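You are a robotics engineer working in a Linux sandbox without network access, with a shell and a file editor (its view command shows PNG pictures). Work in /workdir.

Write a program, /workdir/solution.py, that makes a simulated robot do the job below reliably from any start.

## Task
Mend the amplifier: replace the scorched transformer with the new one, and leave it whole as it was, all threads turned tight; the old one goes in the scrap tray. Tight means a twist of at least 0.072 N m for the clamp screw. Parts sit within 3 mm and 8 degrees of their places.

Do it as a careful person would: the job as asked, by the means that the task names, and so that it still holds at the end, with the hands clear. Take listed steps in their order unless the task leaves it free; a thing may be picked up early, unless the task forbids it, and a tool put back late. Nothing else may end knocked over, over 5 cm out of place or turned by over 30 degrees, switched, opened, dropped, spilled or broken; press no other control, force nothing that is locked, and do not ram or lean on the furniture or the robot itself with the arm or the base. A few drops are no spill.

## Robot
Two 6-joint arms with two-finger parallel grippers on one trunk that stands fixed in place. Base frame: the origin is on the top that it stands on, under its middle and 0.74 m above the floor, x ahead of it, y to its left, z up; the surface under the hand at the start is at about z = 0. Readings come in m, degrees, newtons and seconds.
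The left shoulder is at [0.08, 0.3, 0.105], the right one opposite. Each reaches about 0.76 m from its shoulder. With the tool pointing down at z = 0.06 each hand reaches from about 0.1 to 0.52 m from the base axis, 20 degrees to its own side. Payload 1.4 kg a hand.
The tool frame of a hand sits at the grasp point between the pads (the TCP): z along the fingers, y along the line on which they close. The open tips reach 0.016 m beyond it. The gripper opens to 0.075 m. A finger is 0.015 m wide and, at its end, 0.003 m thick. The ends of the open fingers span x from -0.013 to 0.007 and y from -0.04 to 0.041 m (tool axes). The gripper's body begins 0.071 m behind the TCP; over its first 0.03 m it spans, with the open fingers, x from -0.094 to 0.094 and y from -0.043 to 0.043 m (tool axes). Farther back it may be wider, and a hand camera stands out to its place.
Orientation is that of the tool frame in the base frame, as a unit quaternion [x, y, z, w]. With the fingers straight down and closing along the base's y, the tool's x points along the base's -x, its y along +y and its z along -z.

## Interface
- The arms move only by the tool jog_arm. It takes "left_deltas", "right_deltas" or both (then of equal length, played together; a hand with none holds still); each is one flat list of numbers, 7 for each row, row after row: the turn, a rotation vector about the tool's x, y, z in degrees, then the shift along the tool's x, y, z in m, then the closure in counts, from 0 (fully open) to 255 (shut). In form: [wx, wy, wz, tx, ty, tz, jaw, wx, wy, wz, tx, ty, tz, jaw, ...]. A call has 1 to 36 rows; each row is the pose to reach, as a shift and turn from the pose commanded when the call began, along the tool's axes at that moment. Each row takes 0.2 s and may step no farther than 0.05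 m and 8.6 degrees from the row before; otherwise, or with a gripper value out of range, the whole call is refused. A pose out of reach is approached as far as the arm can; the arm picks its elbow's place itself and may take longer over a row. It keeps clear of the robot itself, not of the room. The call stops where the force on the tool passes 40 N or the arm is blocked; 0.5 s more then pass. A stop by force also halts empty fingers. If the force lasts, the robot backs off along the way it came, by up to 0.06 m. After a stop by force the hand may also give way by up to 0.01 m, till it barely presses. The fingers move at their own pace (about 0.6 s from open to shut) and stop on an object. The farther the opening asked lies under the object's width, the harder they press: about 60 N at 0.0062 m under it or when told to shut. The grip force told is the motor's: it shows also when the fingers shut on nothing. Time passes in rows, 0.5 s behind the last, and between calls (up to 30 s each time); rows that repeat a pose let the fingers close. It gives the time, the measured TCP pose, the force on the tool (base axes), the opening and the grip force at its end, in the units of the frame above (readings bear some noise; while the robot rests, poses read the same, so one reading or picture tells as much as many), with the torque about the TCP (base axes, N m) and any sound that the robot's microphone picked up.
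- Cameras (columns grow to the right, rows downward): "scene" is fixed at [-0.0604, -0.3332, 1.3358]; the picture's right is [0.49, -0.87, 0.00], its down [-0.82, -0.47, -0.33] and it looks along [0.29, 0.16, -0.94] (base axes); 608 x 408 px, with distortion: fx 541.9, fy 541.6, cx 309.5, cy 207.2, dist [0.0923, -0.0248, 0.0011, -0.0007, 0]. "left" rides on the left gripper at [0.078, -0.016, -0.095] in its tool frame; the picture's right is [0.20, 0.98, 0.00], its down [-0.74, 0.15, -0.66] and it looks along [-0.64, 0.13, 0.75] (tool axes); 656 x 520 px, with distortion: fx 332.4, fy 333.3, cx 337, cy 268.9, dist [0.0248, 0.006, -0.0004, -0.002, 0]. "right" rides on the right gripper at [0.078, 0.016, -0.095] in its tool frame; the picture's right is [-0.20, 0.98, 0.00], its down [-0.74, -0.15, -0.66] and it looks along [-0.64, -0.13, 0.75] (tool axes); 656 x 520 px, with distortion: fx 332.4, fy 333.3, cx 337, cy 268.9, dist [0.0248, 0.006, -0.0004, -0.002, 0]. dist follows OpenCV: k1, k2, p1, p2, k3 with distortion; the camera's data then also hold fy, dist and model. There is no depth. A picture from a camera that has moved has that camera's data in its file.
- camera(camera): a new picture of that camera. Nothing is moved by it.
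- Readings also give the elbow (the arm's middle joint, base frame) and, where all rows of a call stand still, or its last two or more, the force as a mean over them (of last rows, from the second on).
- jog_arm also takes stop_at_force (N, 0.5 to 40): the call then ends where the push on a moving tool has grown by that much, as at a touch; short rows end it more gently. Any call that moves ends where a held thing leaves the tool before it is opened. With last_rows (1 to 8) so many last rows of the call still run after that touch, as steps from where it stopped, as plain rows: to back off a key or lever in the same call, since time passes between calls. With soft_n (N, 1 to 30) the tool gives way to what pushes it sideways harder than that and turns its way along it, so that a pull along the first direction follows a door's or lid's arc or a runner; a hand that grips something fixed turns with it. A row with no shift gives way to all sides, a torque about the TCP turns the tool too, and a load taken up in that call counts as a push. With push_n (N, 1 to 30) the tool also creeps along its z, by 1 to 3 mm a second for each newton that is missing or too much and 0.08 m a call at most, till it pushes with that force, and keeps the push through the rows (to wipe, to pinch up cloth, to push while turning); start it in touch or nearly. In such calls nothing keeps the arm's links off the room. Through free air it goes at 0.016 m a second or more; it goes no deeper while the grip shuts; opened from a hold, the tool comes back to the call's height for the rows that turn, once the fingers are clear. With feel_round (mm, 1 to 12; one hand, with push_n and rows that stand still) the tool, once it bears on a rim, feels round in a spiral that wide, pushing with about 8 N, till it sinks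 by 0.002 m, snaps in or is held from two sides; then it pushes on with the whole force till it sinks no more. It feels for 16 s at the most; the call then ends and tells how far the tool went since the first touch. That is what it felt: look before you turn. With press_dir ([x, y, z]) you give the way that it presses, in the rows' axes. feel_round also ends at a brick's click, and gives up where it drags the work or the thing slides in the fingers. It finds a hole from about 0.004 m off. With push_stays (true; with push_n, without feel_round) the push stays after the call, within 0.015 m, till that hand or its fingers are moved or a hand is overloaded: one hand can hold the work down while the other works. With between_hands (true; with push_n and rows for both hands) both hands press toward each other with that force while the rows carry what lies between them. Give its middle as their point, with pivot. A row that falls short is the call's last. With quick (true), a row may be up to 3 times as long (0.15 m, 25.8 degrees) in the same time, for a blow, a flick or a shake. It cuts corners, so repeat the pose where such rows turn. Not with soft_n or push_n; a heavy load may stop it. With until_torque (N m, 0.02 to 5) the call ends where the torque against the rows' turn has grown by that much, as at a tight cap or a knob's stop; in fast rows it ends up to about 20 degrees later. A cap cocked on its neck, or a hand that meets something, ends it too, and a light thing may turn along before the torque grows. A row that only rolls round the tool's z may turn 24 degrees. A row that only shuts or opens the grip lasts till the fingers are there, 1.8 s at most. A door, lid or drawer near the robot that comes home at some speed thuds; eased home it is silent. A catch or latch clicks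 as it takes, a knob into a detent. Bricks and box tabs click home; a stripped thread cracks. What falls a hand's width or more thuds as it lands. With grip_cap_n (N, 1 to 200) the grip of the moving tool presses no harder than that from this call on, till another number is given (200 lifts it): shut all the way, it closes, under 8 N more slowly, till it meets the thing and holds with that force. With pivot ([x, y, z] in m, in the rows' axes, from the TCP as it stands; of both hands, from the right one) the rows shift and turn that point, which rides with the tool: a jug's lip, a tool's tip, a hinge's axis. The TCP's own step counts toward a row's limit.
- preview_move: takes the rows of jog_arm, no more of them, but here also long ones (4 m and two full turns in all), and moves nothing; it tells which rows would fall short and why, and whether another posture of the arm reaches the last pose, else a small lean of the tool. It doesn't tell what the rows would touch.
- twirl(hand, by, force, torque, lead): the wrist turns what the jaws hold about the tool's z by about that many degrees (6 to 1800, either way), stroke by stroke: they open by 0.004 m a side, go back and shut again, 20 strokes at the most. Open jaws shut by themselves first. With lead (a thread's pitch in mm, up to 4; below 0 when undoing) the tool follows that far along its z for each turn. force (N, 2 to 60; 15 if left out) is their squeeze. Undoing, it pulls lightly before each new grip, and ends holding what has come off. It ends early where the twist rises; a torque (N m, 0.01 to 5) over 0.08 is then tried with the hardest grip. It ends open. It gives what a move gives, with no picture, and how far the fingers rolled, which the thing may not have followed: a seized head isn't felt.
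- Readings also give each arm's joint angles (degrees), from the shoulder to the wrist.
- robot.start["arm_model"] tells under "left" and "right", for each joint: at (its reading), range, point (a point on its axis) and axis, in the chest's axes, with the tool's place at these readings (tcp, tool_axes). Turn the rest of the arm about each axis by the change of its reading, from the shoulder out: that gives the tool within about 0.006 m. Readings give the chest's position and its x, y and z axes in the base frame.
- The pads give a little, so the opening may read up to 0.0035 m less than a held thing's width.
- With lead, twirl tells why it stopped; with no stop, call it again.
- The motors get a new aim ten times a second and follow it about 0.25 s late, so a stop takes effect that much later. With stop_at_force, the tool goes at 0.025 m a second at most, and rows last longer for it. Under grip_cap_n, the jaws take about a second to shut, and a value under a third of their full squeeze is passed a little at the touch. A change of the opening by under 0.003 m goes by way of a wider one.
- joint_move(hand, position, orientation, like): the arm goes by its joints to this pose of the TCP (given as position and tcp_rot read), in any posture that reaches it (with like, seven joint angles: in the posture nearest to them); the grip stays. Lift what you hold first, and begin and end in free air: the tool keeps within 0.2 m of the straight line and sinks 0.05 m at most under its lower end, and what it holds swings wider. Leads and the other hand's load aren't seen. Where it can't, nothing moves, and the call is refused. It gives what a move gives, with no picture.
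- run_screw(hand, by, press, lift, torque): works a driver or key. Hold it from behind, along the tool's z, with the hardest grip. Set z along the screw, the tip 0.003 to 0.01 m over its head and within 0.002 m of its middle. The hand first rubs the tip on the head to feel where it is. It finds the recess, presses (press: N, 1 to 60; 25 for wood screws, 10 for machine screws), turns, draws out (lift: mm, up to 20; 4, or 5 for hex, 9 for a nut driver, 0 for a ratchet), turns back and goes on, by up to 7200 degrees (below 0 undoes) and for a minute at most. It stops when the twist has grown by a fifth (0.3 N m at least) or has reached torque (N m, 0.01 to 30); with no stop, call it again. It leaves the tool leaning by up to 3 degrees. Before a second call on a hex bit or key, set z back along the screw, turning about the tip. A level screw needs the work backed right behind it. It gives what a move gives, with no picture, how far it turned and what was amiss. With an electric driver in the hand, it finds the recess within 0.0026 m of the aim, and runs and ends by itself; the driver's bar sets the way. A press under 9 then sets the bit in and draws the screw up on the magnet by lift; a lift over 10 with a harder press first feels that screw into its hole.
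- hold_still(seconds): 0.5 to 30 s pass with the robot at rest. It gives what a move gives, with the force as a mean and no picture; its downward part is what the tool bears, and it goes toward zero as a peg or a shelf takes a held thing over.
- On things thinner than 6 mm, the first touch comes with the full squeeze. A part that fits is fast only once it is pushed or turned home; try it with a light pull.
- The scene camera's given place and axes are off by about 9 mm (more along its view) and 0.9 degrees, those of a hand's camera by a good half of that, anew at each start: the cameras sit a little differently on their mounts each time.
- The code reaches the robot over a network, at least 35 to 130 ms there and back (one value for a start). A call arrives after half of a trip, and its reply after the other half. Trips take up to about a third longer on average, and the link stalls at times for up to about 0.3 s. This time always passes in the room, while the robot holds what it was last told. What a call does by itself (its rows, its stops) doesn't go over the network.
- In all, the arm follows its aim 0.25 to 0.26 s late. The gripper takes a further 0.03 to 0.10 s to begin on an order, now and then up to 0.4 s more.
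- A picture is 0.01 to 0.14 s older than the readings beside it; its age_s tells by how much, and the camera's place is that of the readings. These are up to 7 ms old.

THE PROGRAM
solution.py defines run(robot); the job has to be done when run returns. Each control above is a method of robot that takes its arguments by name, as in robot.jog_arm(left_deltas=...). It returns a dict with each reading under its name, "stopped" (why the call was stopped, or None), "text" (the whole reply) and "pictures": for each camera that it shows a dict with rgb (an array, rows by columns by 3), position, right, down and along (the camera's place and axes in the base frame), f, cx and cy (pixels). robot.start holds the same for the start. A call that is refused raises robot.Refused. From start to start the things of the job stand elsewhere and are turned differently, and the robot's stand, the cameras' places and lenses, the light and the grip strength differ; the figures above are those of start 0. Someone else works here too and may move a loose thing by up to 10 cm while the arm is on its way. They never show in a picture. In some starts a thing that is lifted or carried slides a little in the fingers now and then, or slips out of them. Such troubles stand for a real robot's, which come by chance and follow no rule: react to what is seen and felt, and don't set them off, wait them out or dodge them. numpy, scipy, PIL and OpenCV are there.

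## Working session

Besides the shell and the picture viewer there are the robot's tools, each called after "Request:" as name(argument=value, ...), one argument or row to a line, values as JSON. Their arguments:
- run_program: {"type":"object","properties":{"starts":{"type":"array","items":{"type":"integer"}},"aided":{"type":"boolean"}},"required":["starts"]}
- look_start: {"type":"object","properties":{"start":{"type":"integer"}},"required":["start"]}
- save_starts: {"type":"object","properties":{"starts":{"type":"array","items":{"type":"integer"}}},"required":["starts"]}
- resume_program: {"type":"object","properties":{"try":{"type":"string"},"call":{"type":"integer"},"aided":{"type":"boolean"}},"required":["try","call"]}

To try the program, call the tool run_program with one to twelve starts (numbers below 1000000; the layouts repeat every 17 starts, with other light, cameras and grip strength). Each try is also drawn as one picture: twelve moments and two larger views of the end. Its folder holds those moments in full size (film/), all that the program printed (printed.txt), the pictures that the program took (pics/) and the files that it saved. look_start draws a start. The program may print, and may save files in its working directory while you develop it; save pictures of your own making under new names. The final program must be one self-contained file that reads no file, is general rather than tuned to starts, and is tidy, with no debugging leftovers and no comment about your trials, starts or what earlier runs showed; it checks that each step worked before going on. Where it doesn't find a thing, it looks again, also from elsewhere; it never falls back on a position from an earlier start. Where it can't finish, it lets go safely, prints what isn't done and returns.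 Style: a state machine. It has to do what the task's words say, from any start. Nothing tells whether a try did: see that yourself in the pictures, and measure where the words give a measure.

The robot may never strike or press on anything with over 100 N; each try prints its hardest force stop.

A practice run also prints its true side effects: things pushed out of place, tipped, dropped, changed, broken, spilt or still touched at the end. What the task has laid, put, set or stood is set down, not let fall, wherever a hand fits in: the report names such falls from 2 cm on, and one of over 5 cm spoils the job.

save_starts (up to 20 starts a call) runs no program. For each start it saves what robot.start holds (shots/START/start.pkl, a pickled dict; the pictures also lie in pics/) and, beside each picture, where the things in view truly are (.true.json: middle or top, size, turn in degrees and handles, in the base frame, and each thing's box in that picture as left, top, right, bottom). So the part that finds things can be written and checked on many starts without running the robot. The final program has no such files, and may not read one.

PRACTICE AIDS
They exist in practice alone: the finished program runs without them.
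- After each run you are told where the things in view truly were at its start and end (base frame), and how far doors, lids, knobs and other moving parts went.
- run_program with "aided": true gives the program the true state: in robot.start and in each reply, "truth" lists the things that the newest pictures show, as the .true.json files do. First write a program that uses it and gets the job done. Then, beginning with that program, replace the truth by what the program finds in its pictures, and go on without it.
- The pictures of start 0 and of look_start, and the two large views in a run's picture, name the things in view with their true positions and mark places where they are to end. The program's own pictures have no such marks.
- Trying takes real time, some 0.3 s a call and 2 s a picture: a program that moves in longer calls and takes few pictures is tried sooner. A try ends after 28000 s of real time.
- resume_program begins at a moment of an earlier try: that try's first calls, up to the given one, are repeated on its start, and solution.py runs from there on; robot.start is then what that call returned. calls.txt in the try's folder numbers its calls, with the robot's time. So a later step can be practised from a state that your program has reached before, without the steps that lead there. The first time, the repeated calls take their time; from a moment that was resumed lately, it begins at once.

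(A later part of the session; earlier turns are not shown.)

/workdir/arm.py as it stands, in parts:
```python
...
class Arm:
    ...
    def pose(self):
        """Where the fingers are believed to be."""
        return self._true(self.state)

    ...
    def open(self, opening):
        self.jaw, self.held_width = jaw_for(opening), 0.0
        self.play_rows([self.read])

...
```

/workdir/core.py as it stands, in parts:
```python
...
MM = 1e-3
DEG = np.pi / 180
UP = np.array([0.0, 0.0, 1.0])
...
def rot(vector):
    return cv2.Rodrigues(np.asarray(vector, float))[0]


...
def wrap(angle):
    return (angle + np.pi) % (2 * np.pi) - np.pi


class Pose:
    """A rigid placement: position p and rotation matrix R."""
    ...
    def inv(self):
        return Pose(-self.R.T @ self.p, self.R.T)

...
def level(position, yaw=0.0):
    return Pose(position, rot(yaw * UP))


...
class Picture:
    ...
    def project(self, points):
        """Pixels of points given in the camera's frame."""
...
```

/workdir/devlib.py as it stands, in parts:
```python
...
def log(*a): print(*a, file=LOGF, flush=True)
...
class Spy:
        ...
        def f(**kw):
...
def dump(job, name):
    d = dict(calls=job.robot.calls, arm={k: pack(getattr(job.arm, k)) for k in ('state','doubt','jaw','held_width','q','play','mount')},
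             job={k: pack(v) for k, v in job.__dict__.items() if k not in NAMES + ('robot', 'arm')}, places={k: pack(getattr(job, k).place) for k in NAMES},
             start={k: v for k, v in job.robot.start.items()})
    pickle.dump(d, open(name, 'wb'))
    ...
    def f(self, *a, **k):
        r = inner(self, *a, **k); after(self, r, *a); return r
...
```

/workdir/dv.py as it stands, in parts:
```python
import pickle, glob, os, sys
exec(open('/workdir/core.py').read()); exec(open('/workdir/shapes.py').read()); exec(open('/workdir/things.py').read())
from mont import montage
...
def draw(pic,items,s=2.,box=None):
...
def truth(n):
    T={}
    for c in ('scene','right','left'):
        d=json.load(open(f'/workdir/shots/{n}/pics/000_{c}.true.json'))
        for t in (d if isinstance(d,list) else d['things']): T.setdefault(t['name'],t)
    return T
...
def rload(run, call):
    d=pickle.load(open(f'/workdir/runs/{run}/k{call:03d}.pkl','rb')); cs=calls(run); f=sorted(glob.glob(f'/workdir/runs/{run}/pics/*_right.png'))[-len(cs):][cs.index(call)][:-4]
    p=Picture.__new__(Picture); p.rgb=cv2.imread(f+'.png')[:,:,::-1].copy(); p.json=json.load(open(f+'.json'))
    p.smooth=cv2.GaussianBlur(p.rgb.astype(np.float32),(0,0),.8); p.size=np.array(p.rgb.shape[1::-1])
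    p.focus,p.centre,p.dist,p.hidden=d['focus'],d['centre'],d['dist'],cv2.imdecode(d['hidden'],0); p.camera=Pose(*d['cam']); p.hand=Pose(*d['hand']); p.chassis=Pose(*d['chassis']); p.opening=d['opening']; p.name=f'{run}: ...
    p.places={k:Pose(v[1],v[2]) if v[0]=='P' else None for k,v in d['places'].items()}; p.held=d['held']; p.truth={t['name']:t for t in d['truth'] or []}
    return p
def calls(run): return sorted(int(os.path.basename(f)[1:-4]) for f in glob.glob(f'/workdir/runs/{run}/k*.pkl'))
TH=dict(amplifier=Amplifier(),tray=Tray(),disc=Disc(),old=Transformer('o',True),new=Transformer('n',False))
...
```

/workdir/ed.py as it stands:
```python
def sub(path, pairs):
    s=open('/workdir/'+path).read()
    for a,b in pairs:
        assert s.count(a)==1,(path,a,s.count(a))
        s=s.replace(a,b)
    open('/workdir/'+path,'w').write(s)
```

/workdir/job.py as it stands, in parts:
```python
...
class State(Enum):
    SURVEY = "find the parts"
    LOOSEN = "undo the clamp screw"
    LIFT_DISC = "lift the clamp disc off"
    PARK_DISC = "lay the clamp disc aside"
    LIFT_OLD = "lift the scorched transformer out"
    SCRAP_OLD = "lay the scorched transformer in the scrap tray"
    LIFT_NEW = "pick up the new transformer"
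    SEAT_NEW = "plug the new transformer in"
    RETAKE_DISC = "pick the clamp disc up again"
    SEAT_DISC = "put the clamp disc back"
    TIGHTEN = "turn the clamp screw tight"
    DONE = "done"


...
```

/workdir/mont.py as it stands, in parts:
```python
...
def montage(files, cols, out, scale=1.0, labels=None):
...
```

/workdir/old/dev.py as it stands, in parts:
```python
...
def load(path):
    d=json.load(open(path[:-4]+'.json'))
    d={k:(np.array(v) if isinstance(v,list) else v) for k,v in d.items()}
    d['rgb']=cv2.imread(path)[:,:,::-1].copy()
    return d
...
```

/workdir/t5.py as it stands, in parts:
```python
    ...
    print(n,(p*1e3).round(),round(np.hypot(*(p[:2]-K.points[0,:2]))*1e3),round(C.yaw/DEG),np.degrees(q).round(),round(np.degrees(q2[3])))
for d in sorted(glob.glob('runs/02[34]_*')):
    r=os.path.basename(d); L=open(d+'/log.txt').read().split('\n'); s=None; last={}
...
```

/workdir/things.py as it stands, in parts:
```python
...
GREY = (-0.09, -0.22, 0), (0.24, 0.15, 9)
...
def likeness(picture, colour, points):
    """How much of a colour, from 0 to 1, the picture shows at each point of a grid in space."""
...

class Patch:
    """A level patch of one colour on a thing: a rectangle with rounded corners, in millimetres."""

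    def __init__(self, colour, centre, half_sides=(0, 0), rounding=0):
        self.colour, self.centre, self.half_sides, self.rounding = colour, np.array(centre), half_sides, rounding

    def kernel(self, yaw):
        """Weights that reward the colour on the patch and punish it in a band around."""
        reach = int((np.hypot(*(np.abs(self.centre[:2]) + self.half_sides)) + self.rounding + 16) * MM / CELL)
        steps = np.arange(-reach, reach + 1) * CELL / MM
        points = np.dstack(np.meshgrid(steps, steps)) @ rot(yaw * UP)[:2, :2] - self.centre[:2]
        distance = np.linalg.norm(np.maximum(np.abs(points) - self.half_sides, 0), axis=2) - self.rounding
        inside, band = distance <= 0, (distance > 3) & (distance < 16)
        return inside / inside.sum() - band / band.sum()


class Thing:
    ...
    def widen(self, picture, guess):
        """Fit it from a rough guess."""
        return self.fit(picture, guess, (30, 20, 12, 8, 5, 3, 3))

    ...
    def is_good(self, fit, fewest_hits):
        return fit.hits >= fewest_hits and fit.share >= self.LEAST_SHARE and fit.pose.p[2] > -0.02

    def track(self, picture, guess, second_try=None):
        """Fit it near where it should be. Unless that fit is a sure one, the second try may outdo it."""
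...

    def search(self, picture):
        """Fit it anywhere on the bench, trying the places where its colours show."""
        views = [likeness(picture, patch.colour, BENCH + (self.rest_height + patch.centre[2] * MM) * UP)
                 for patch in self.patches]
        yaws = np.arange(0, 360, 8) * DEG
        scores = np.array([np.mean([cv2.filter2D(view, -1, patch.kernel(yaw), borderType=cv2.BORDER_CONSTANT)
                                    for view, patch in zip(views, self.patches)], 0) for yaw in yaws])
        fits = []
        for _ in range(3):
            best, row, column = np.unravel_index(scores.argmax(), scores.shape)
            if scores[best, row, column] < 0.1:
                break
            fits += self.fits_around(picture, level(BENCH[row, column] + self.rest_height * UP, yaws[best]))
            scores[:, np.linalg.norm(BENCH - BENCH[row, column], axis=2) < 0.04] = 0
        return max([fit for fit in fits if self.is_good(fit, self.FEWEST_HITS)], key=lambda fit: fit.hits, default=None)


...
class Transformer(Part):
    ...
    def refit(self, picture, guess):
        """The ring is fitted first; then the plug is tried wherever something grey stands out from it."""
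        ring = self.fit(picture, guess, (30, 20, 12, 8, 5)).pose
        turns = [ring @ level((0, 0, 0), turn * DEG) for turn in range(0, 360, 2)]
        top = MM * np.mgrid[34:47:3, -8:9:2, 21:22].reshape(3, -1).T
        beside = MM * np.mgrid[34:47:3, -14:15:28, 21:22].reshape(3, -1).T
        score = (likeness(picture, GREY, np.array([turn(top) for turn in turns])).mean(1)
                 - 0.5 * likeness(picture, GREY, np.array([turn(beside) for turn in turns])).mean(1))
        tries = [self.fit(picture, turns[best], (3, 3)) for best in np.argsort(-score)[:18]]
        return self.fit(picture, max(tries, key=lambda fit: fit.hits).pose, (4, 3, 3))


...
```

View /workdir/view/a.png

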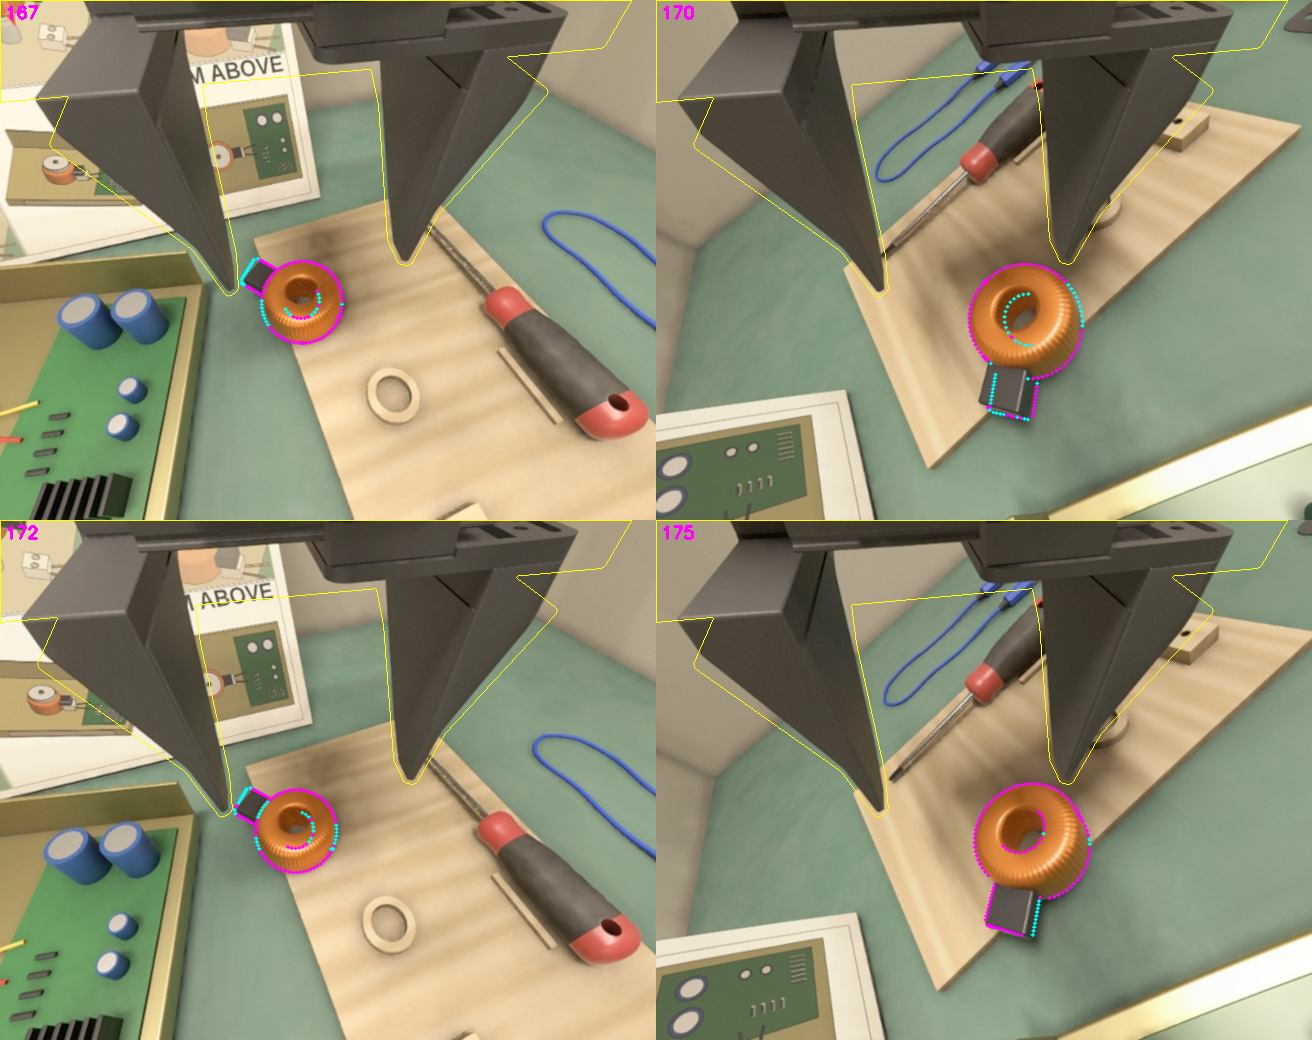

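```bash
cd /workdir && cat t7.py | head -60; for r in runs/0{22,23,24,31,36}_start*; do echo -n "$(basename $r | sed s/_start/:/) N:$(./sec $(basename $r) SEAT_NEW RETAKE | grep -oE 'rows (10|28) s15' | awk '{printf "%s", ($2==10?"s":"H")}') D:$(./sec $(basename $r) SEAT_DISC TIGHTEN | grep -oE 'rows (10|28) s15'| awk '{printf "%s", ($2==10?"s":"H")}');  "; done
```

```text
import sys,re
from dv import *
from multiprocessing import Pool
cv2.setNumThreads(1)
exec(open('/workdir/arm.py').read())
KEY={'cla':'disc','new':'new','sco':'old'}
def one(a):
    run,c,k,held=a; p=rload(run,c); rng=np.random.default_rng(c); T=TH[k]
    if held:  # unhide the held part: rebuild the mask roughly
        m=np.zeros_like(p.hidden); keep=p.hidden.copy(); p.hidden=m; p.hide(p.camera.inv(p.places[k](T.hull)),9); p.hidden=keep*(1-m)
    out=[]
    for j in range(5):
        g=p.places[k].nudged(rng.normal(size=6)*spread(.0015,1*DEG)); f=T.track(p,g,T.widen if held else T.refit)
        out.append((f.hits,f.shown,*(f.pose.p-p.places[k].p)*1e3,wrap(f.pose.yaw-p.places[k].yaw)/DEG*(k!='disc')) if f else (0,1,9,9,9,99))
    return run,c,k,held,np.array(out)
if __name__=='__main__':
    jobs=[]
    for d in sorted(glob.glob('runs/031_*')):
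        for l in open(d+'/log.txt'):
            m=re.match(r' L(\d+)',l)
            if m and 'TRUE' in l:
                for k in set(re.findall(r'(cla|new|sco) \d+/',l)): jobs.append((os.path.basename(d),int(m[1]),KEY[k],'HELD' in l))
    jobs=jobs[::2]
    with Pool(2) as P: res=P.map(one,jobs,8)
    for k in KEY.values():
        for held in (0,1):
            R=[r for r in res if r[2]==k and r[3]==held]; bad=0; sd=[]; sh=[]; worst=[]
            for run,c,_,_,o in R:
                b=o[o[:,0].argmax()]; d=np.linalg.norm(o[:,2:5]-b[2:5],axis=1); e=(d>1)|(np.abs(o[:,5]-b[5])>3); bad+=e.sum(); sd.append(np.linalg.norm(b[2:5])); sh.append(b[0]/b[1])
                if e.sum()>2: worst.append(f'{run[-2:]}:{c}')
            print(k,held,len(R),'bad',bad,'shift',np.percentile(sd,[50,90]),'share',np.percentile(sh,[5,50]),worst)
022:9 N: D:;  023:17 N:s D:;  023:19 N:s D:;  023:20 N:s D:;  023:21 N:s D:;  023:25 N:s D:;  023:31 N:s D:;  024:22 N:s D:;  024:23 N:s D:;  024:24 N:s D:;  024:25 N: D:;  024:27 N:s D:;  024:28 N:s D:;  024:29 N:s D:;  024:30 N: D:;  024:32 N:s D:;  024:33 N: D:;  024:34 N: D:;  024:35 N:s D:;  031:25 N:ss D:s;  031:30 N:ss D:s;  031:32 N:ss D:sH;  031:34 N:ss D:sH;  031:36 N:ss D:s;  031:37 N:ss D:s;  031:38 N:ss D:s;  031:39 N:ss D:s;  031:40 N:ss D:s;  031:41 N:ss D:s;  031:42 N:ss D:s;  031:43 N:ss D:s;  036:25 N:ss D:s;  036:26 N:ssH D:s;  036:34 N:ss D:sHHs;  036:38 N:ss D:s;  036:42 N:ss D:s;  036:44 N:ss D:s;  036:45 N:ss D:sH;  036:46 N:ss D:s;  036:47 N:ssH D:s;  036:48 N:ss D:s;  036:49 N:ss D:s;  036:50 N:ss D:s;  
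```

```bash
cd /workdir && cat > t9.py <<'E'
import glob,re,sys
for d in sorted(glob.glob('runs/03[16]_*')+glob.glob('runs/03[7-9]_*')):
    L=open(d+'/log.txt').read().split('\n'); st=None; last=None; pend=None; out=[]
    for l in L:
        if l.startswith('=='): st=l.split()[1]
        if st!=sys.argv[1]: continue
        m=re.search(r'HELD in .* at \[([^]]*)\]',l)
        if m:
            v=[float(x) for x in m[1].split()]
            if pend: out.append(f"{pend} {last[0]:.1f},{last[1]:.1f}->{v[0]:.1f},{v[1]:.1f},{v[2]:.0f}"); pend=None
            last=v
        m=re.search(r"rows (10|28) \{'stop_at",l)
        if m: pend='s' if m[1]=='10' else 'H'
    print(d[5:].replace('_start',':'),' | '.join(out))
E
python t9.py SEAT_DISC
```

```text
031:25 s -0.6,0.0->0.1,-0.5,63
031:30 s 0.2,-0.4->-0.7,0.2,63
031:32 s -0.6,-0.3->-0.8,0.7,65 | H 0.7,-0.4->0.2,0.9,63
031:34 s -0.3,0.2->1.2,-0.8,65 | H -0.1,0.3->0.4,-0.2,61
031:36 s 0.1,-0.2->-0.3,-0.1,61
031:37 s -0.5,-0.4->0.4,-0.6,61
031:38 s -0.7,0.0->0.0,-0.5,62
031:39 s 0.0,0.1->-0.6,-0.6,60
031:40 s -0.5,-0.4->-0.1,0.2,62
031:41 s -0.8,0.0->-0.9,0.1,61
031:42 s 0.6,-0.1->0.9,-0.8,61
031:43 s 0.5,-0.2->-0.0,0.2,62
036:25 s 0.6,-0.1->-0.7,-0.1,62
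036:26 s -0.8,0.4->0.1,0.1,62
036:34 s 0.0,-0.2->1.0,-0.2,65 | H 0.7,0.8->-0.2,-0.1,65 | H -0.6,-0.0->-0.5,-1.1,65 | s 0.3,-0.3->-0.0,0.2,62
036:38 s -0.3,0.1->0.2,-0.0,62
036:42 s 0.2,-0.1->-0.6,-0.0,60
036:44 s -0.3,0.1->-0.4,-0.6,62
036:45 s 0.6,-0.7->-0.7,-0.9,66 | H 0.1,-0.2->0.7,-0.5,63
036:46 s 0.2,-0.3->0.1,0.7,62
036:47 s -0.2,0.6->-0.1,0.2,62
036:48 s -0.1,-0.7->-0.7,-0.1,63
036:49 s -0.2,-0.7->-0.3,0.9,63
036:50 s -0.8,0.4->0.4,0.5,61
```

```bash
cd /workdir && cat > t10.py <<'E'
import sys,re,time
from dv import *
from multiprocessing import Pool
cv2.setNumThreads(1)
NAME={'new':'new transformer','old':'scorched transformer'}
KEY={'new':'new','sco':'old'}
def err(pose,t):
    return (round(abs(pose.tilt/DEG-t['tilt'])),round(abs(wrap(pose.yaw-t['yaw']*DEG))/DEG),round(np.linalg.norm(pose([.0095,0,.015])-t['centre'])*1e3))
def one(a):
    run,c,k=a; p=rload(run,c); cs=calls(run); T=TH[k]; i=cs.index(c)
    v=pickle.load(open(f'runs/{run}/k{cs[i-1]:03d}.pkl','rb'))['places'][k] if i else ('V',None)
    g=Pose(v[1],v[2]) if v[0]=='P' else None; t=p.truth.get(NAME[k])
    if t is None: return None
    t0=time.time()
    if hasattr(T,'locate'):
        T.place=g; f=T.locate(p)
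    else: f=g and T.track(p,g,T.refit); f=f or T.search(p)
    return run,c,k,f and (f.hits,int(f.shown),*err(f.pose,t)),time.time()-t0
if __name__=='__main__':
    jobs=[]
    for d in sorted(glob.glob('runs/02[34]_*')+glob.glob('runs/03[16]_*')):
        for l in open(d+'/log.txt'):
            m=re.match(r' L(\d+)',l)
            if m and 'TRUE' in l and 'HELD' not in l:
                for k in set(re.findall(r'(new|sco) [\d-]',l)): jobs.append((os.path.basename(d),int(m[1]),KEY[k]))
    with Pool(2) as P: res=[r for r in P.map(one,jobs,8) if r]
    pickle.dump(res,open('view/t10.pkl','wb'))
    print(len(res),'none',sum(r[3] is None for r in res),'time',np.mean([r[4] for r in res]).round(2))
    for r in res:
        if r[3] and (r[3][2]>8 or r[3][3]>10): print(r[0].replace('_start',':'),r[1],r[2],r[3],end=' | ')
    sh=np.array([r[3][0]/r[3][1] for r in res if r[3] and not (r[3][2]>8 or r[3][3]>10)]); print('\nshare',np.percentile(sh,[1,5,25,50]))
E
time python t10.py
```

```text
501 none 48 time 0.27
024:22 7 new (111, 132, 26, 3, 6) | 024:27 11 new (76, 115, 18, 4, 4) | 024:33 3 new (100, 125, 12, 2, 8) | 024:34 11 new (85, 135, 13, 180, 19) | 031:34 11 new (85, 135, 12, 176, 15) | 031:41 3 new (76, 122, 25, 10, 13) | 036:34 13 new (72, 106, 9, 11, 11) | 036:34 167 new (92, 125, 12, 8, 3) | 036:34 170 new (95, 130, 1, 137, 18) | 036:44 11 new (93, 131, 19, 9, 13) | 036:44 163 new (101, 126, 29, 1, 8) | 036:49 3 new (74, 101, 17, 2, 12) | 036:49 167 new (100, 135, 25, 0, 12) | 036:49 170 new (77, 121, 38, 1, 15) | 036:49 172 new (97, 131, 28, 0, 12) | 036:50 3 new (98, 125, 12, 2, 9) | 
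share [0.73 0.78 0.85 0.89]
real	1m12.338s
user	2m20.293s
sys	0m1.229s
```

```bash
cd /workdir && cat ed.py; python - <<'E'
from ed import sub
sub('things.py',[('''    def search(self, picture):
        """Fit it anywhere''','''    def locate(self, picture):
        """Fit it where it was last seen. Unless that fit is a sure one, a search may outdo it."""
        fit = self.place and self.track(picture, self.place, self.refit)
        other = None if fit and fit.share >= self.SURE_SHARE else self.search(picture)
        return other if not fit or other and other.hits > self.REFIT_GAIN * fit.hits else fit

    def search(self, picture):
        """Fit it anywhere''')])
E
time python t10.py
```

```text
def sub(path, pairs):
    s=open('/workdir/'+path).read()
    for a,b in pairs:
        assert s.count(a)==1,(path,a,s.count(a))
        s=s.replace(a,b)
    open('/workdir/'+path,'w').write(s)
501 none 48 time 0.8
023:21 142 old (98, 105, 10, 31, 496) | 024:22 7 new (111, 132, 26, 3, 6) | 024:27 11 new (76, 115, 18, 4, 4) | 024:33 3 new (100, 125, 12, 2, 8) | 024:34 11 new (85, 135, 13, 180, 19) | 024:34 169 new (94, 132, 0, 143, 18) | 031:34 11 new (85, 135, 12, 176, 15) | 031:41 3 new (76, 122, 25, 10, 13) | 036:34 13 new (72, 106, 9, 11, 11) | 036:34 167 new (92, 125, 12, 8, 3) | 036:34 170 new (95, 130, 1, 137, 18) | 036:44 11 new (93, 131, 19, 9, 13) | 036:49 3 new (74, 101, 17, 2, 12) | 036:50 3 new (98, 125, 12, 2, 9) | 
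share [0.74 0.78 0.85 0.9 ]
real	3m25.380s
user	6m38.173s
sys	0m3.701s
```

```bash
cd /workdir && python -c "
from dv import *
ims=[]
for run,c,k in (('023_start21',142,'old'),('024_start34',169,'new'),('036_start34',167,'new'),('036_start34',170,'new')):
    p=rload(run,c); cs=calls(run); i=cs.index(c); v=pickle.load(open(f'runs/{run}/k{cs[i-1]:03d}.pkl','rb'))['places'][k]; T=TH[k]; T.place=Pose(v[1],v[2]); f=T.locate(p); print(f.pose.p,f.hits,f.shown)
    ims.append(draw(p,[(T.outline,f.pose)],1.))
montage(ims,2,'view/a.png',1,list('abcd'))"
```

```text
[0.41 0.41 0.  ] 98 105
[ 0.48 -0.37  0.01] 94 132
[ 0.49 -0.37  0.01] 92 125
[ 0.48 -0.37  0.01] 95 130
```

View /workdir/view/a.png

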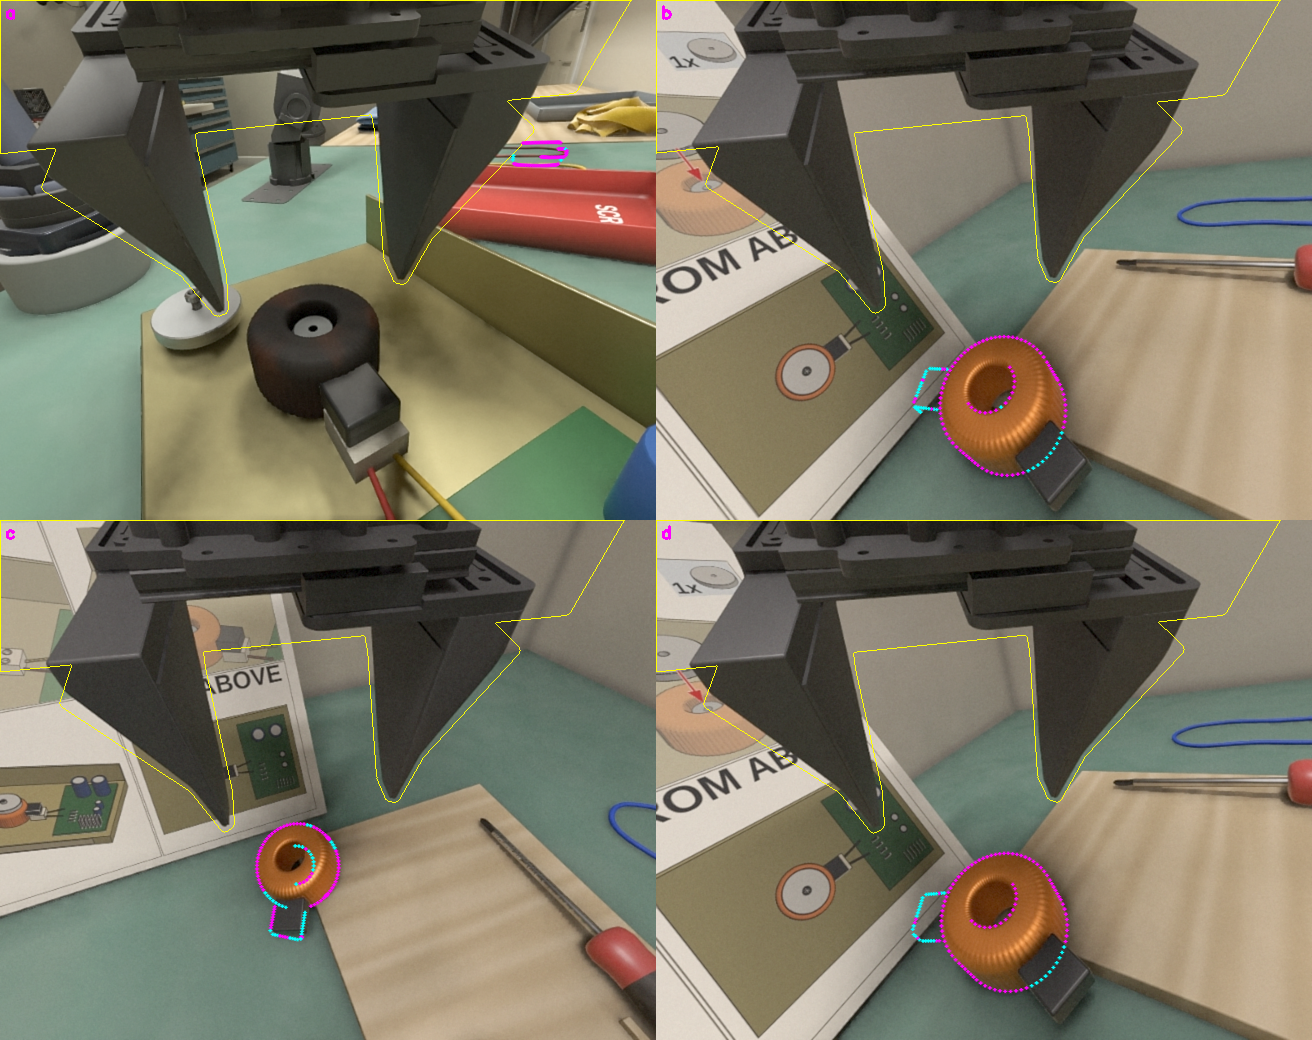

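```bash
cd /workdir && cp bak/v036/things.py things.py && python - <<'E'
from ed import sub
sub('things.py',[('''        """The ring is fitted first; then the plug is tried wherever something grey stands out from it."""
        ring = self.fit(picture, guess, (30, 20, 12, 8, 5)).pose
        turns = [ring @ level((0, 0, 0), turn * DEG) for turn in range(0, 360, 2)]
        top = MM * np.mgrid[34:47:3, -8:9:2, 21:22].reshape(3, -1).T
        beside = MM * np.mgrid[34:47:3, -14:15:28, 21:22].reshape(3, -1).T
        score = (likeness(picture, GREY, np.array([turn(top) for turn in turns])).mean(1)
                 - 0.5 * likeness(picture, GREY, np.array([turn(beside) for turn in turns])).mean(1))
        tries = [self.fit(picture, turns[best], (3, 3)) for best in np.argsort(-score)[:18]]
        return self.fit(picture, max(tries, key=lambda fit: fit.hits).pose, (4, 3, 3))
''','''        """The ring is fitted first, as guessed and lying level; then the plug is tried wherever something is grey."""
        middle, lid = self.top / 2 * UP, MM * np.mgrid[34:47:3, -8:9:2, 21:22].reshape(3, -1).T
        rings = [self.widen(picture, start) for start in (guess, level(guess(middle) - middle, guess.yaw))]
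        turns = [most_hits(rings).pose @ level((0, 0, 0), turn * DEG) for turn in range(0, 360, 5)]
        grey = likeness(picture, GREY, np.array([turn(lid) for turn in turns])).mean(1)
        tries = [self.fit(picture, turns[index], (5, 3)) for index in np.flatnonzero(grey >= 0.5 * grey.max())]
        return self.fit(picture, most_hits(rings + tries).pose, (4, 3, 3))
'''),
('''        return max([fit for fit in fits if self.is_good(fit, self.FEWEST_HITS)], key=lambda fit: fit.hits, default=None)''',
'''        return most_hits([fit for fit in fits if self.is_good(fit, self.FEWEST_HITS)])'''),
('''class Patch:''','''def most_hits(fits):
    return max(fits, key=lambda fit: fit.hits, default=None)


class Patch:''')])
E
time python t10.py
```

```text
501 none 48 time 0.23
024:22 7 new (113, 132, 26, 3, 6) | 024:33 3 new (100, 125, 12, 2, 8) | 024:34 169 new (91, 132, 0, 143, 18) | 031:34 11 new (85, 135, 12, 176, 15) | 031:34 167 new (94, 126, 10, 7, 5) | 031:41 3 new (76, 122, 26, 10, 13) | 036:34 167 new (92, 125, 12, 8, 3) | 036:34 170 new (93, 133, 1, 122, 16) | 036:44 163 new (104, 126, 27, 1, 8) | 036:49 3 new (73, 101, 17, 2, 12) | 036:49 167 new (100, 135, 25, 0, 12) | 036:50 3 new (98, 125, 12, 2, 9) | 
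share [0.73 0.78 0.85 0.9 ]
real	1m3.450s
user	2m3.804s
sys	0m1.112s
```

```bash
cd /workdir && cat > t11.py <<'E'
from dv import *
ims=[]
for run,c in (('036_start34',170),('036_start44',163),('036_start49',167)):
    k='new'; p=rload(run,c); cs=calls(run); i=cs.index(c); v=pickle.load(open(f'runs/{run}/k{cs[i-1]:03d}.pkl','rb'))['places'][k]; T=TH[k]; guess=Pose(v[1],v[2])
    middle, lid = T.top / 2 * UP, MM * np.mgrid[34:47:3, -8:9:2, 21:22].reshape(3, -1).T
    rings = [T.widen(p, start) for start in (guess, level(guess(middle) - middle, guess.yaw))]
    print([(r.hits,r.pose.p*1e3,round(r.pose.tilt/DEG),round(r.pose.yaw/DEG)) for r in rings],p.truth['new transformer']['yaw'])
    turns = [most_hits(rings).pose @ level((0, 0, 0), turn * DEG) for turn in range(0, 360, 10)]
    grey = likeness(p, GREY, np.array([turn(lid) for turn in turns])).mean(1); print(grey.round(1)); print([T.fit(p,t,(5,3)).hits for t in turns])
    good=rload(run,cs[i+3 if c!=170 else i+2]).places['new']; f=T.widen(p,good); print('good',f.hits,f.shown,f.pose.p*1e3,f.pose.tilt/DEG,f.pose.yaw/DEG)
    for q in (rings[0].pose,rings[1].pose,f.pose):
        u=p.size-p.project(p.camera.inv(q(middle))); ims.append(draw(p,[(T.outline,q)],2.,(u[0]-110,u[1]-90,u[0]+110,u[1]+min(90,515-u[1]))))
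montage(ims,3,'view/a.png',1,list('abcdefghi'))
E
python t11.py
```

```text
[(62, array([ 487.76, -367.95,    9.85]), 37, 156), (89, array([ 479.88, -366.8 ,    9.87]), 18, 152)] 156.0
[0.9 0.6 0.4 0.1 0.2 0.1 0.1 0.1 0.1 0.1 0.1 0.1 0.1 0.1 0.  0.1 0.1 0.4 0.6 0.6 0.7 0.8 0.8 0.8 0.5 0.1 0.  0.  0.  0.  0.  0.  0.  0.  0.2 0.5]
[89, 71, 73, 74, 76, 76, 75, 75, 79, 81, 90, 93, 88, 92, 86, 85, 89, 86, 83, 79, 83, 79, 80, 89, 92, 87, 84, 78, 77, 75, 73, 71, 69, 74, 76, 71]
good 109 129 [ 481.25 -367.65    8.9 ] 18.24724647332004 154.61749305177167
[(104, array([ 463.69, -365.48,   14.01]), 27, 46), (93, array([ 462.8 , -363.7 ,   13.69]), 23, 47)] 45.0
[0.8 0.5 0.1 0.  0.  0.  0.  0.  0.  0.  0.  0.1 0.2 0.2 0.2 0.1 0.1 0.  0.  0.  0.  0.  0.  0.  0.  0.  0.  0.  0.  0.  0.  0.1 0.2 0.1 0.3 0.6]
[99, 83, 72, 70, 82, 69, 81, 80, 79, 62, 66, 62, 62, 59, 69, 60, 62, 63, 66, 76, 78, 68, 73, 73, 64, 68, 77, 73, 65, 61, 82, 83, 82, 91, 93, 85]
good 123 127 [ 460.77 -362.79    9.15] 1.2962973546703798 45.87429667666806
[(103, array([ 380.92, -339.47,   14.26]), 26, 40), (95, array([ 380.42, -337.66,   14.49]), 24, 41)] 41.0
[0.8 0.5 0.2 0.  0.  0.  0.  0.  0.  0.  0.1 0.1 0.1 0.  0.  0.  0.  0.  0.  0.  0.  0.  0.  0.  0.  0.  0.  0.  0.  0.  0.  0.  0.  0.  0.2 0.5]
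[106, 91, 84, 84, 66, 65, 77, 82, 72, 72, 66, 66, 74, 69, 62, 63, 61, 60, 72, 80, 73, 67, 76, 66, 78, 80, 84, 89, 87, 79, 93, 80, 94, 88, 71, 86]
good 126 133 [ 378.02 -336.42   10.21] 1.5484829797058777 40.383811565755174
```

View /workdir/view/a.png

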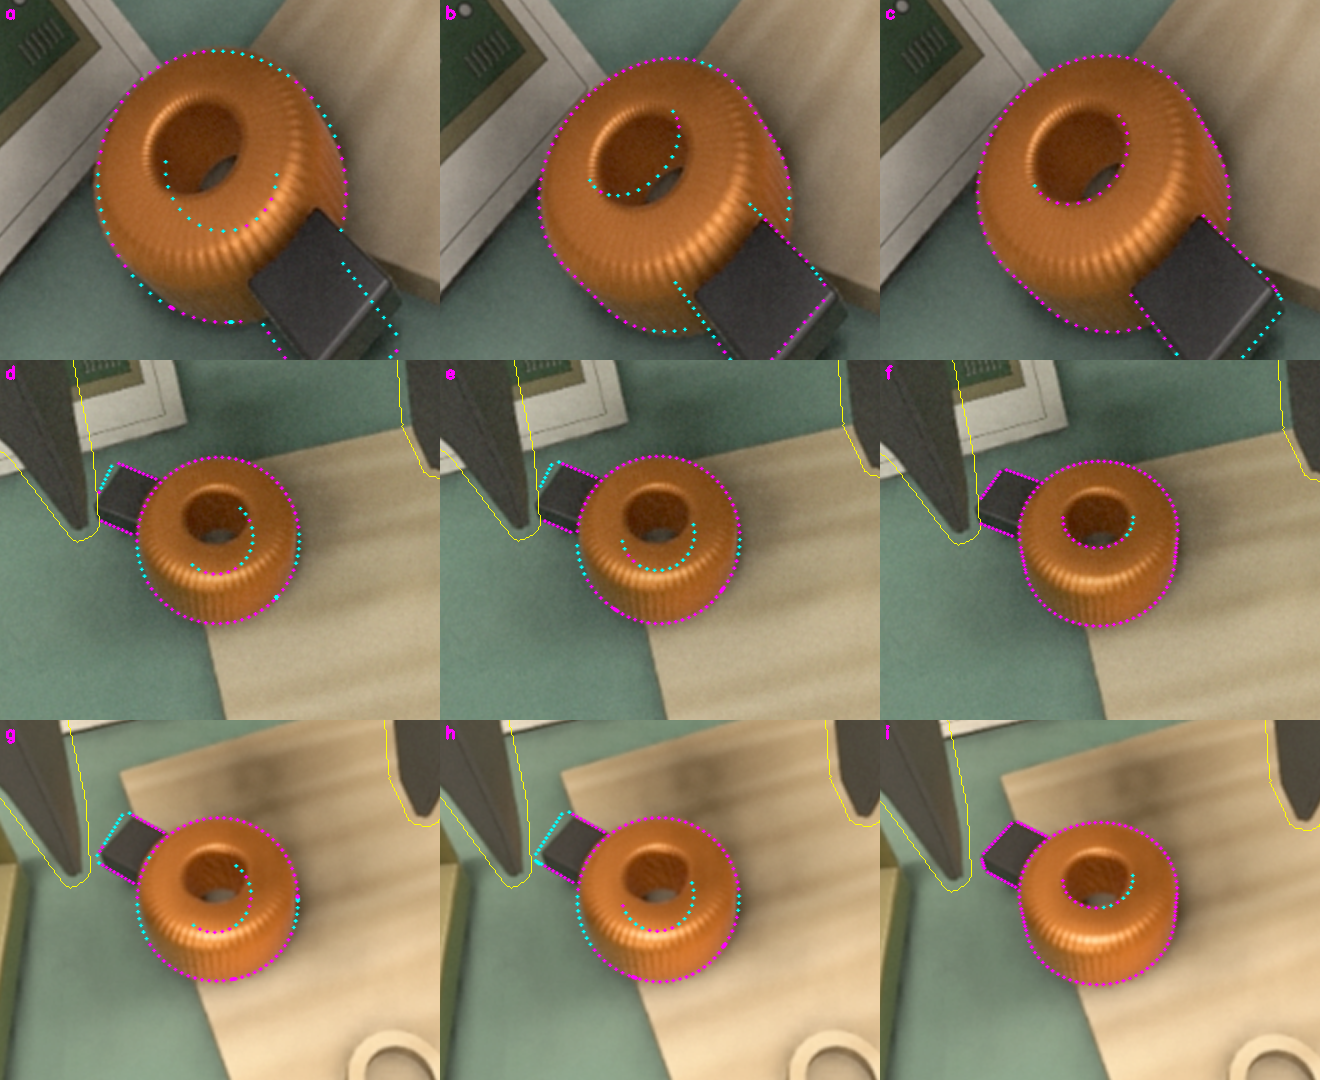

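```bash
cd /workdir && python - <<'E'
from ed import sub
sub('things.py',[('''        """The ring is fitted first, as guessed and lying level; then the plug is tried wherever something is grey."""
        middle, lid = self.top / 2 * UP, MM * np.mgrid[34:47:3, -8:9:2, 21:22].reshape(3, -1).T
        rings = [self.widen(picture, start) for start in (guess, level(guess(middle) - middle, guess.yaw))]
        turns''','''        """The ring is fitted first, from several tilts; then the plug is tried wherever something is grey."""
        middle, lid = Pose(self.top / 2 * UP), MM * np.mgrid[34:47:3, -8:9:2, 21:22].reshape(3, -1).T
        rough = self.widen(picture, guess).pose @ middle
        rings = [self.fit(picture, level(rough.p, rough.yaw) @ Pose(R=rot([x * DEG, y * DEG, 0])) @ middle.inv)
                 for x, y in ((0, 0), (16, 0), (-16, 0), (0, 16), (0, -16))]
        turns''')])
E
time python t10.py
```

```text
501 none 44 time 0.31

share [0.75 0.79 0.85 0.9 ]
real	1m22.448s
user	2m36.060s
sys	0m0.961s
```

```bash
cd /workdir && for f in $(grep -l "held thing left" runs/*/log.txt); do echo "## $f"; grep -n -B4 "held thing left" $f | grep -vE "^--" | sed -E "s/\{'stop_at_force': 15\}/s15/; s/  */ /g; s/\[ /[/g; s/tip (\[[^]]*\]).*(HELD|TRUE)/tip \1 \2/; s/F \[[^]]*\] Tz [^ ]* //" | cut -c1-110 | tail -4; done 2>/dev/null | head -80
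```

```text
## runs/016_start1/log.txt
215-!! TROUBLE the load has slipped out of the fingers ['seat_new:910', 'insert:1126', 'travel:1066', 'move:69
216-== SEAT_NEW call 179 15:41:11
217-== LIFT_NEW call 179 15:41:11
218: 180 t262 rows 5 w 0.0 23.4 stopped in row 1 (right hand): the held thing left the tool; the commanded pos
## runs/016_start9/log.txt
359- 317 t450 rows 2 s15 w 18.4 0.0 
360- L318 tip [0. -0.1 60.9] amp 112/141 [-0.4 0.1 -0.8 0.3 0. -0.1]
361- 319 t452 rows 1 {'grip_cap_n': 52} w 7.5 49.0 
362: 320 t457 rows 24 w 0.0 37.3 stopped in row 24 (right hand): the held thing left the tool; the commanded p
## runs/024_start30/log.txt
136- L119 tip [-0.1 -0.9 53.2] TRUE [410. -168. 54.] 1 -91.0
137- 120 t188 rows 5 s15 w 48.0 0.1 
138- L121 tip [-0.8 0.3 66.3] TRUE [410. -169. 53.] 0 -91.0
139: 122 t189 rows 1 w 19.9 0.1 stopped in row 1 (right hand): the held thing left the tool; the comma
## runs/028_start33/log.txt
11- 204 t282 rows 1 {'grip_cap_n': 50} w 46.8 54.1 
12- L205 tip [-62.4 -43. 29.5] TRUE [248. -19. 29.] 0 -114.0
13- 206 t284 rows 5 w 46.8 55.1 
14: 207 t286 rows 4 w 0.0 41.4 stopped in row 4 (right hand): the held thing left the tool; the comma
## runs/031_start34/log.txt
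238- L210 tip [-62.8 -39.6 29.8] TRUE [280. -78. 29.] 0 -115.0
239- 211 t291 rows 5 w 48.0 0.8 
240-== SEAT_DISC call 211 19:51:03
241: 212 t293 rows 5 w 0.0 0.1 stopped in row 4 (right hand): the held thing left the tool; the comma
## runs/031_start42/log.txt
187- L162 tip [136.2 164.1 6.6] TRUE [466. -236. 15.] 0 68.0
188- 163 t234 rows 8 w 57.5 34.1 
189-== SEAT_NEW call 163 19:48:03
190: 164 t237 rows 5 w 13.0 0.1 stopped in row 5 (right hand): the held thing left the tool; the comma
## runs/033_start42/log.txt
107- L204 tip [-5.2 0.7 31.1] TRUE [269. -170. 37.] 0 -73.0
108- 205 t304 rows 1 {'grip_cap_n': 40} w 57.5 34.7 
109- L206 tip [-5.4 0.5 30.3] TRUE [269. -170. 37.] 0 -73.0
110: 207 t308 rows 8 w 15.9 0.2 stopped in row 8 (right hand): the held thing left the tool; the comma
## runs/035_start42/log.txt
93- 190 t239 rows 5 s15 w 46.6 45.7 
94- L191 tip [-46.9 -27. 41.3] TRUE [228. -123. 41.] 1 -80.0
95-== PARK_DISC call 191 21:00:47
96: 192 t241 rows 7 w 0.9 0.1 stopped in row 7 (right hand): the held thing left the tool; the comma
## runs/036_start42/log.txt
130- L113 tip [-0.2 0.7 54.3] TRUE [266. -160. 53.] 0 -74.0
131- 114 t166 rows 1 {'grip_cap_n': 50} w 46.7 45.2 
132- L115 tip [-0.1 0.4 53.9] TRUE [267. -161. 53.] 0 -74.0
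133: 116 t168 rows 5 s15 w 0.0 14.5 stopped in row 5 (right hand): the held thing left the tool; the comma
## runs/036_start48/log.txt
197- L172 tip [212.8 166. 9.9] TRUE [414. -293. 18.] 10 93.0
198- 173 t265 rows 8 w 57.3 33.9 
199-== SEAT_NEW call 173 21:13:07
200: 174 t267 rows 5 w 20.5 0.1 stopped in row 5 (right hand): the held thing left the tool; the comma
```

```bash
cd /workdir && for s in 45 42 47; do echo "$s: $(grep STROKE runs/036_start$s/log.txt | sed -E "s/STROKE (-?[0-9]+) .*'disc', [0-9.]+, (-?[0-9]+).*/\2/" | tr '\n' ' ')"; done; ./sec 036_start45 LIFT_DISC LIFT_OLD | grep -oE "TRUE.*" | awk '{printf "%s ", $NF}'; echo; ./sec 036_start45 RETAKE TIGHTEN | grep -oE "TRUE.*" | awk '{printf "%s ", $NF}'; echo; ./sec 036_start45 TIGHTEN DONE 170 | tail -32
```

```text
45: -86 -86 -86 -86 -86 -86 -86 -93 -93 -93 -93 -93 -93 -93 -93 -93 -93 -93 -93 -93 -93 -93 -93 -93 
42: -74 -74 -74 -74 -74 -74 -74 -74 -74 -74 -74 -77 -77 -77 -78 -78 -79 -79 -79 -79 -79 -80 -80 -80 -80 -80 -80 
47: -91 -91 -91 -91 -91 -91 -91 -91 -91 -91 -92 -92 -92 -92 -92 -92 -92 -92 -92 -92 -92 -92 -92 -93 
-93.0 -93.0 -93.0 -93.0 -93.0 -93.0 -93.0 -93.0 -93.0 
-93.0 -93.0 -93.0 -93.0 -93.0 -92.0 -92.0 -93.0 -93.0 -93.0 -93.0 
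STROKE -180 False 1794 [('disc', 0.053, -93.0), ('screw', 0.052, 63.0)]
 288 t444 rows 10 {'quick': True} F [-1.7 -1.9 -1.7] Tz -0.04 w 18.3 0.0 
 L289 tip [1.3 0.3 62.8] amp 143/148 [0.6 0 0.5 0.1 -0.2 -0.]
 290 t446 rows 2 s15 F [0.6 1.3 0.8] Tz -0.01 w 18.3 0.1 
 L291 tip [-0.5 0.3 60.7] amp 143/146 [-0.5 0.1 0.2 0 0 -0.]
 292 t447 rows 1 {'grip_cap_n': 52} F [0.5 -0.4 0.4] Tz 0.02 w 7.4 54.1 
 293 t451 rows 24 {'until_torque': 0.10799999999999998} F [2.6 2.3 1.9] Tz -0.07 w 7.1 53.6 stopped in row 9 (right hand): the torque grew by the amount asked; th
 294 t452 rows 1 F [1.2 1.6 0.9] Tz -0.05 w 18.3 0.0 
STROKE -180 True 1851 [('disc', 0.053, -93.0), ('screw', 0.052, 8.0)]
 295 t454 rows 10 {'quick': True} F [-0.3 0.1 -1.5] Tz 0.0 w 18.3 0.1 
 L296 tip [0.4 0.5 62.3] amp 141/145 [0. 0.4 0.8 0.1 -0.1 0.1]
 297 t456 rows 2 s15 F [-0.1 -0.2 0.9] Tz -0.02 w 18.3 0.1 
 L298 tip [0 0.3 61.4] amp 143/146 [0.1 -0.1 0 -0.1 -0.1 -0.1]
 299 t457 rows 2 s15 F [0. 1.6 0.8] Tz -0.04 w 18.3 0.1 
 L300 tip [-0.1 -1.2 60.4] amp 143/146 [0 -0.4 0.2 0 0 -0.1]
 301 t458 rows 1 {'grip_cap_n': 52} F [-0.2 0.3 0.3] Tz -0.02 w 7.4 53.3 
 302 t459 rows 24 {'until_torque': 0.10799999999999998} F [1.9 2.8 3.] Tz -0.04 w 7.4 54.0 stopped in row 3 (right hand): the torque grew by the amount asked; th
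 303 t460 rows 1 F [1.8 2.5 1.3] Tz 0.02 w 18.3 0.2 
STROKE -180 True 1856 [('disc', 0.053, -93.0), ('screw', 0.052, 3.0)]
 304 t462 rows 10 {'quick': True} F [-2.7 -2.3 0.2] Tz 0.07 w 18.3 0.0 
 L305 tip [-0.5 0.1 63.1] amp 142/152 [-0.3 -0.2 -0.2 -0.2 0 0.1]
 306 t464 rows 2 s15 F [-1.1 0 0.5] Tz 0.03 w 18.3 0.0 
 L307 tip [-0.3 0.1 60.5] amp 140/149 [-0.1 0.1 0.1 0 0.1 -0.1]
 308 t465 rows 1 {'grip_cap_n': 52} F [-0.1 0.4 1.1] Tz -0.02 w 7.4 53.8 
 309 t466 rows 7 F [3.3 4.7 0.9] Tz 0.34 w 7.4 53.8 
 310 t468 rows 1 F [1.9 2.1 1.1] Tz 0.06 w 18.3 0.2 
STROKE -50 True 1905 [('disc', 0.053, -93.0), ('screw', 0.052, -43.0)]
 311 t468 rows 2 F [-1.8 -1.1 -2.] Tz 0.03 w 18.3 0.1 
 L312 tip [-0.6 0.5 79.9] amp 262/303 [-0.9 0.2 -0.6 0 0.2 0.2] | cla 48/53 [0 -0.2 -1.1 0.1 0.2 0.] TRUE [276. -123. 53.] 0 -93.0
 313 t470 rows 1 F [0.2 -0.2 -0.7] Tz -0.01 w 28.5 0.0 
 314 t470 rows 1 F [-2.4 -0.7 -1.7] Tz -0.01 w 28.5 0.0 
 315 t473 rows 12 F [0.5 -0.1 -1.3] Tz 0.0 w 28.5 0.1 
```

```bash
cd /workdir && for r in runs/036_*; do echo "${r#runs/036_start}: Tz $(grep -B2 'STROKE -50' $r/log.txt | grep 'rows 7' | grep -oE 'Tz [-0-9.]+ w [0-9.]+ [0-9.]+' | tr '\n' ' ') screw $(grep 'STROKE -' $r/log.txt | tail -4 | sed -E "s/STROKE -[0-9]+ [A-Za-z]+ ([0-9]+).*'screw', [0-9.]+, (-?[0-9]+).*/\1:\2/" | tr '\n' ' ')"; done; grep -il crack runs/*/log.txt runs/*/printed.txt | head
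```

```text
25: Tz Tz 0.19 w 7.2 56.5  screw 1795:111 1833:73 1847:60 1896:33 
26: Tz Tz 0.24 w 7.4 48.9  screw 1794:112 1844:65 1856:51 1904:39 
34: Tz Tz 0.16 w 7.7 48.7  screw 1795:56 1834:19 1839:15 1887:-31 
38: Tz Tz 0.31 w 7.4 50.9  screw 1793:132 1834:92 1847:80 1896:59 
42: Tz Tz 0.21 w 7.4 56.8  screw 1797:142 1857:86 1860:84 1909:44 
44: Tz Tz 0.17 w 7.6 52.0  screw 1797:99 1837:60 1841:57 1890:28 
45: Tz Tz 0.34 w 7.4 53.8  screw 1794:63 1851:8 1856:3 1905:-43 
46: Tz Tz 0.2 w 7.0 55.9  screw 1796:149 1828:119 1832:115 1880:78 
47: Tz Tz 0.22 w 7.6 48.6  screw 1795:97 1834:59 1838:55 1886:36 
48: Tz Tz 0.19 w 7.4 54.9  screw 1798:106 1844:62 1849:57 1898:18 
49: Tz Tz 0.16 w 7.6 52.7  screw 1796:59 1827:29 1830:26 1879:-18 
50: Tz Tz 0.18 w 7.4 54.1  screw 1796:67 1840:25 1845:21 1893:-11 
```

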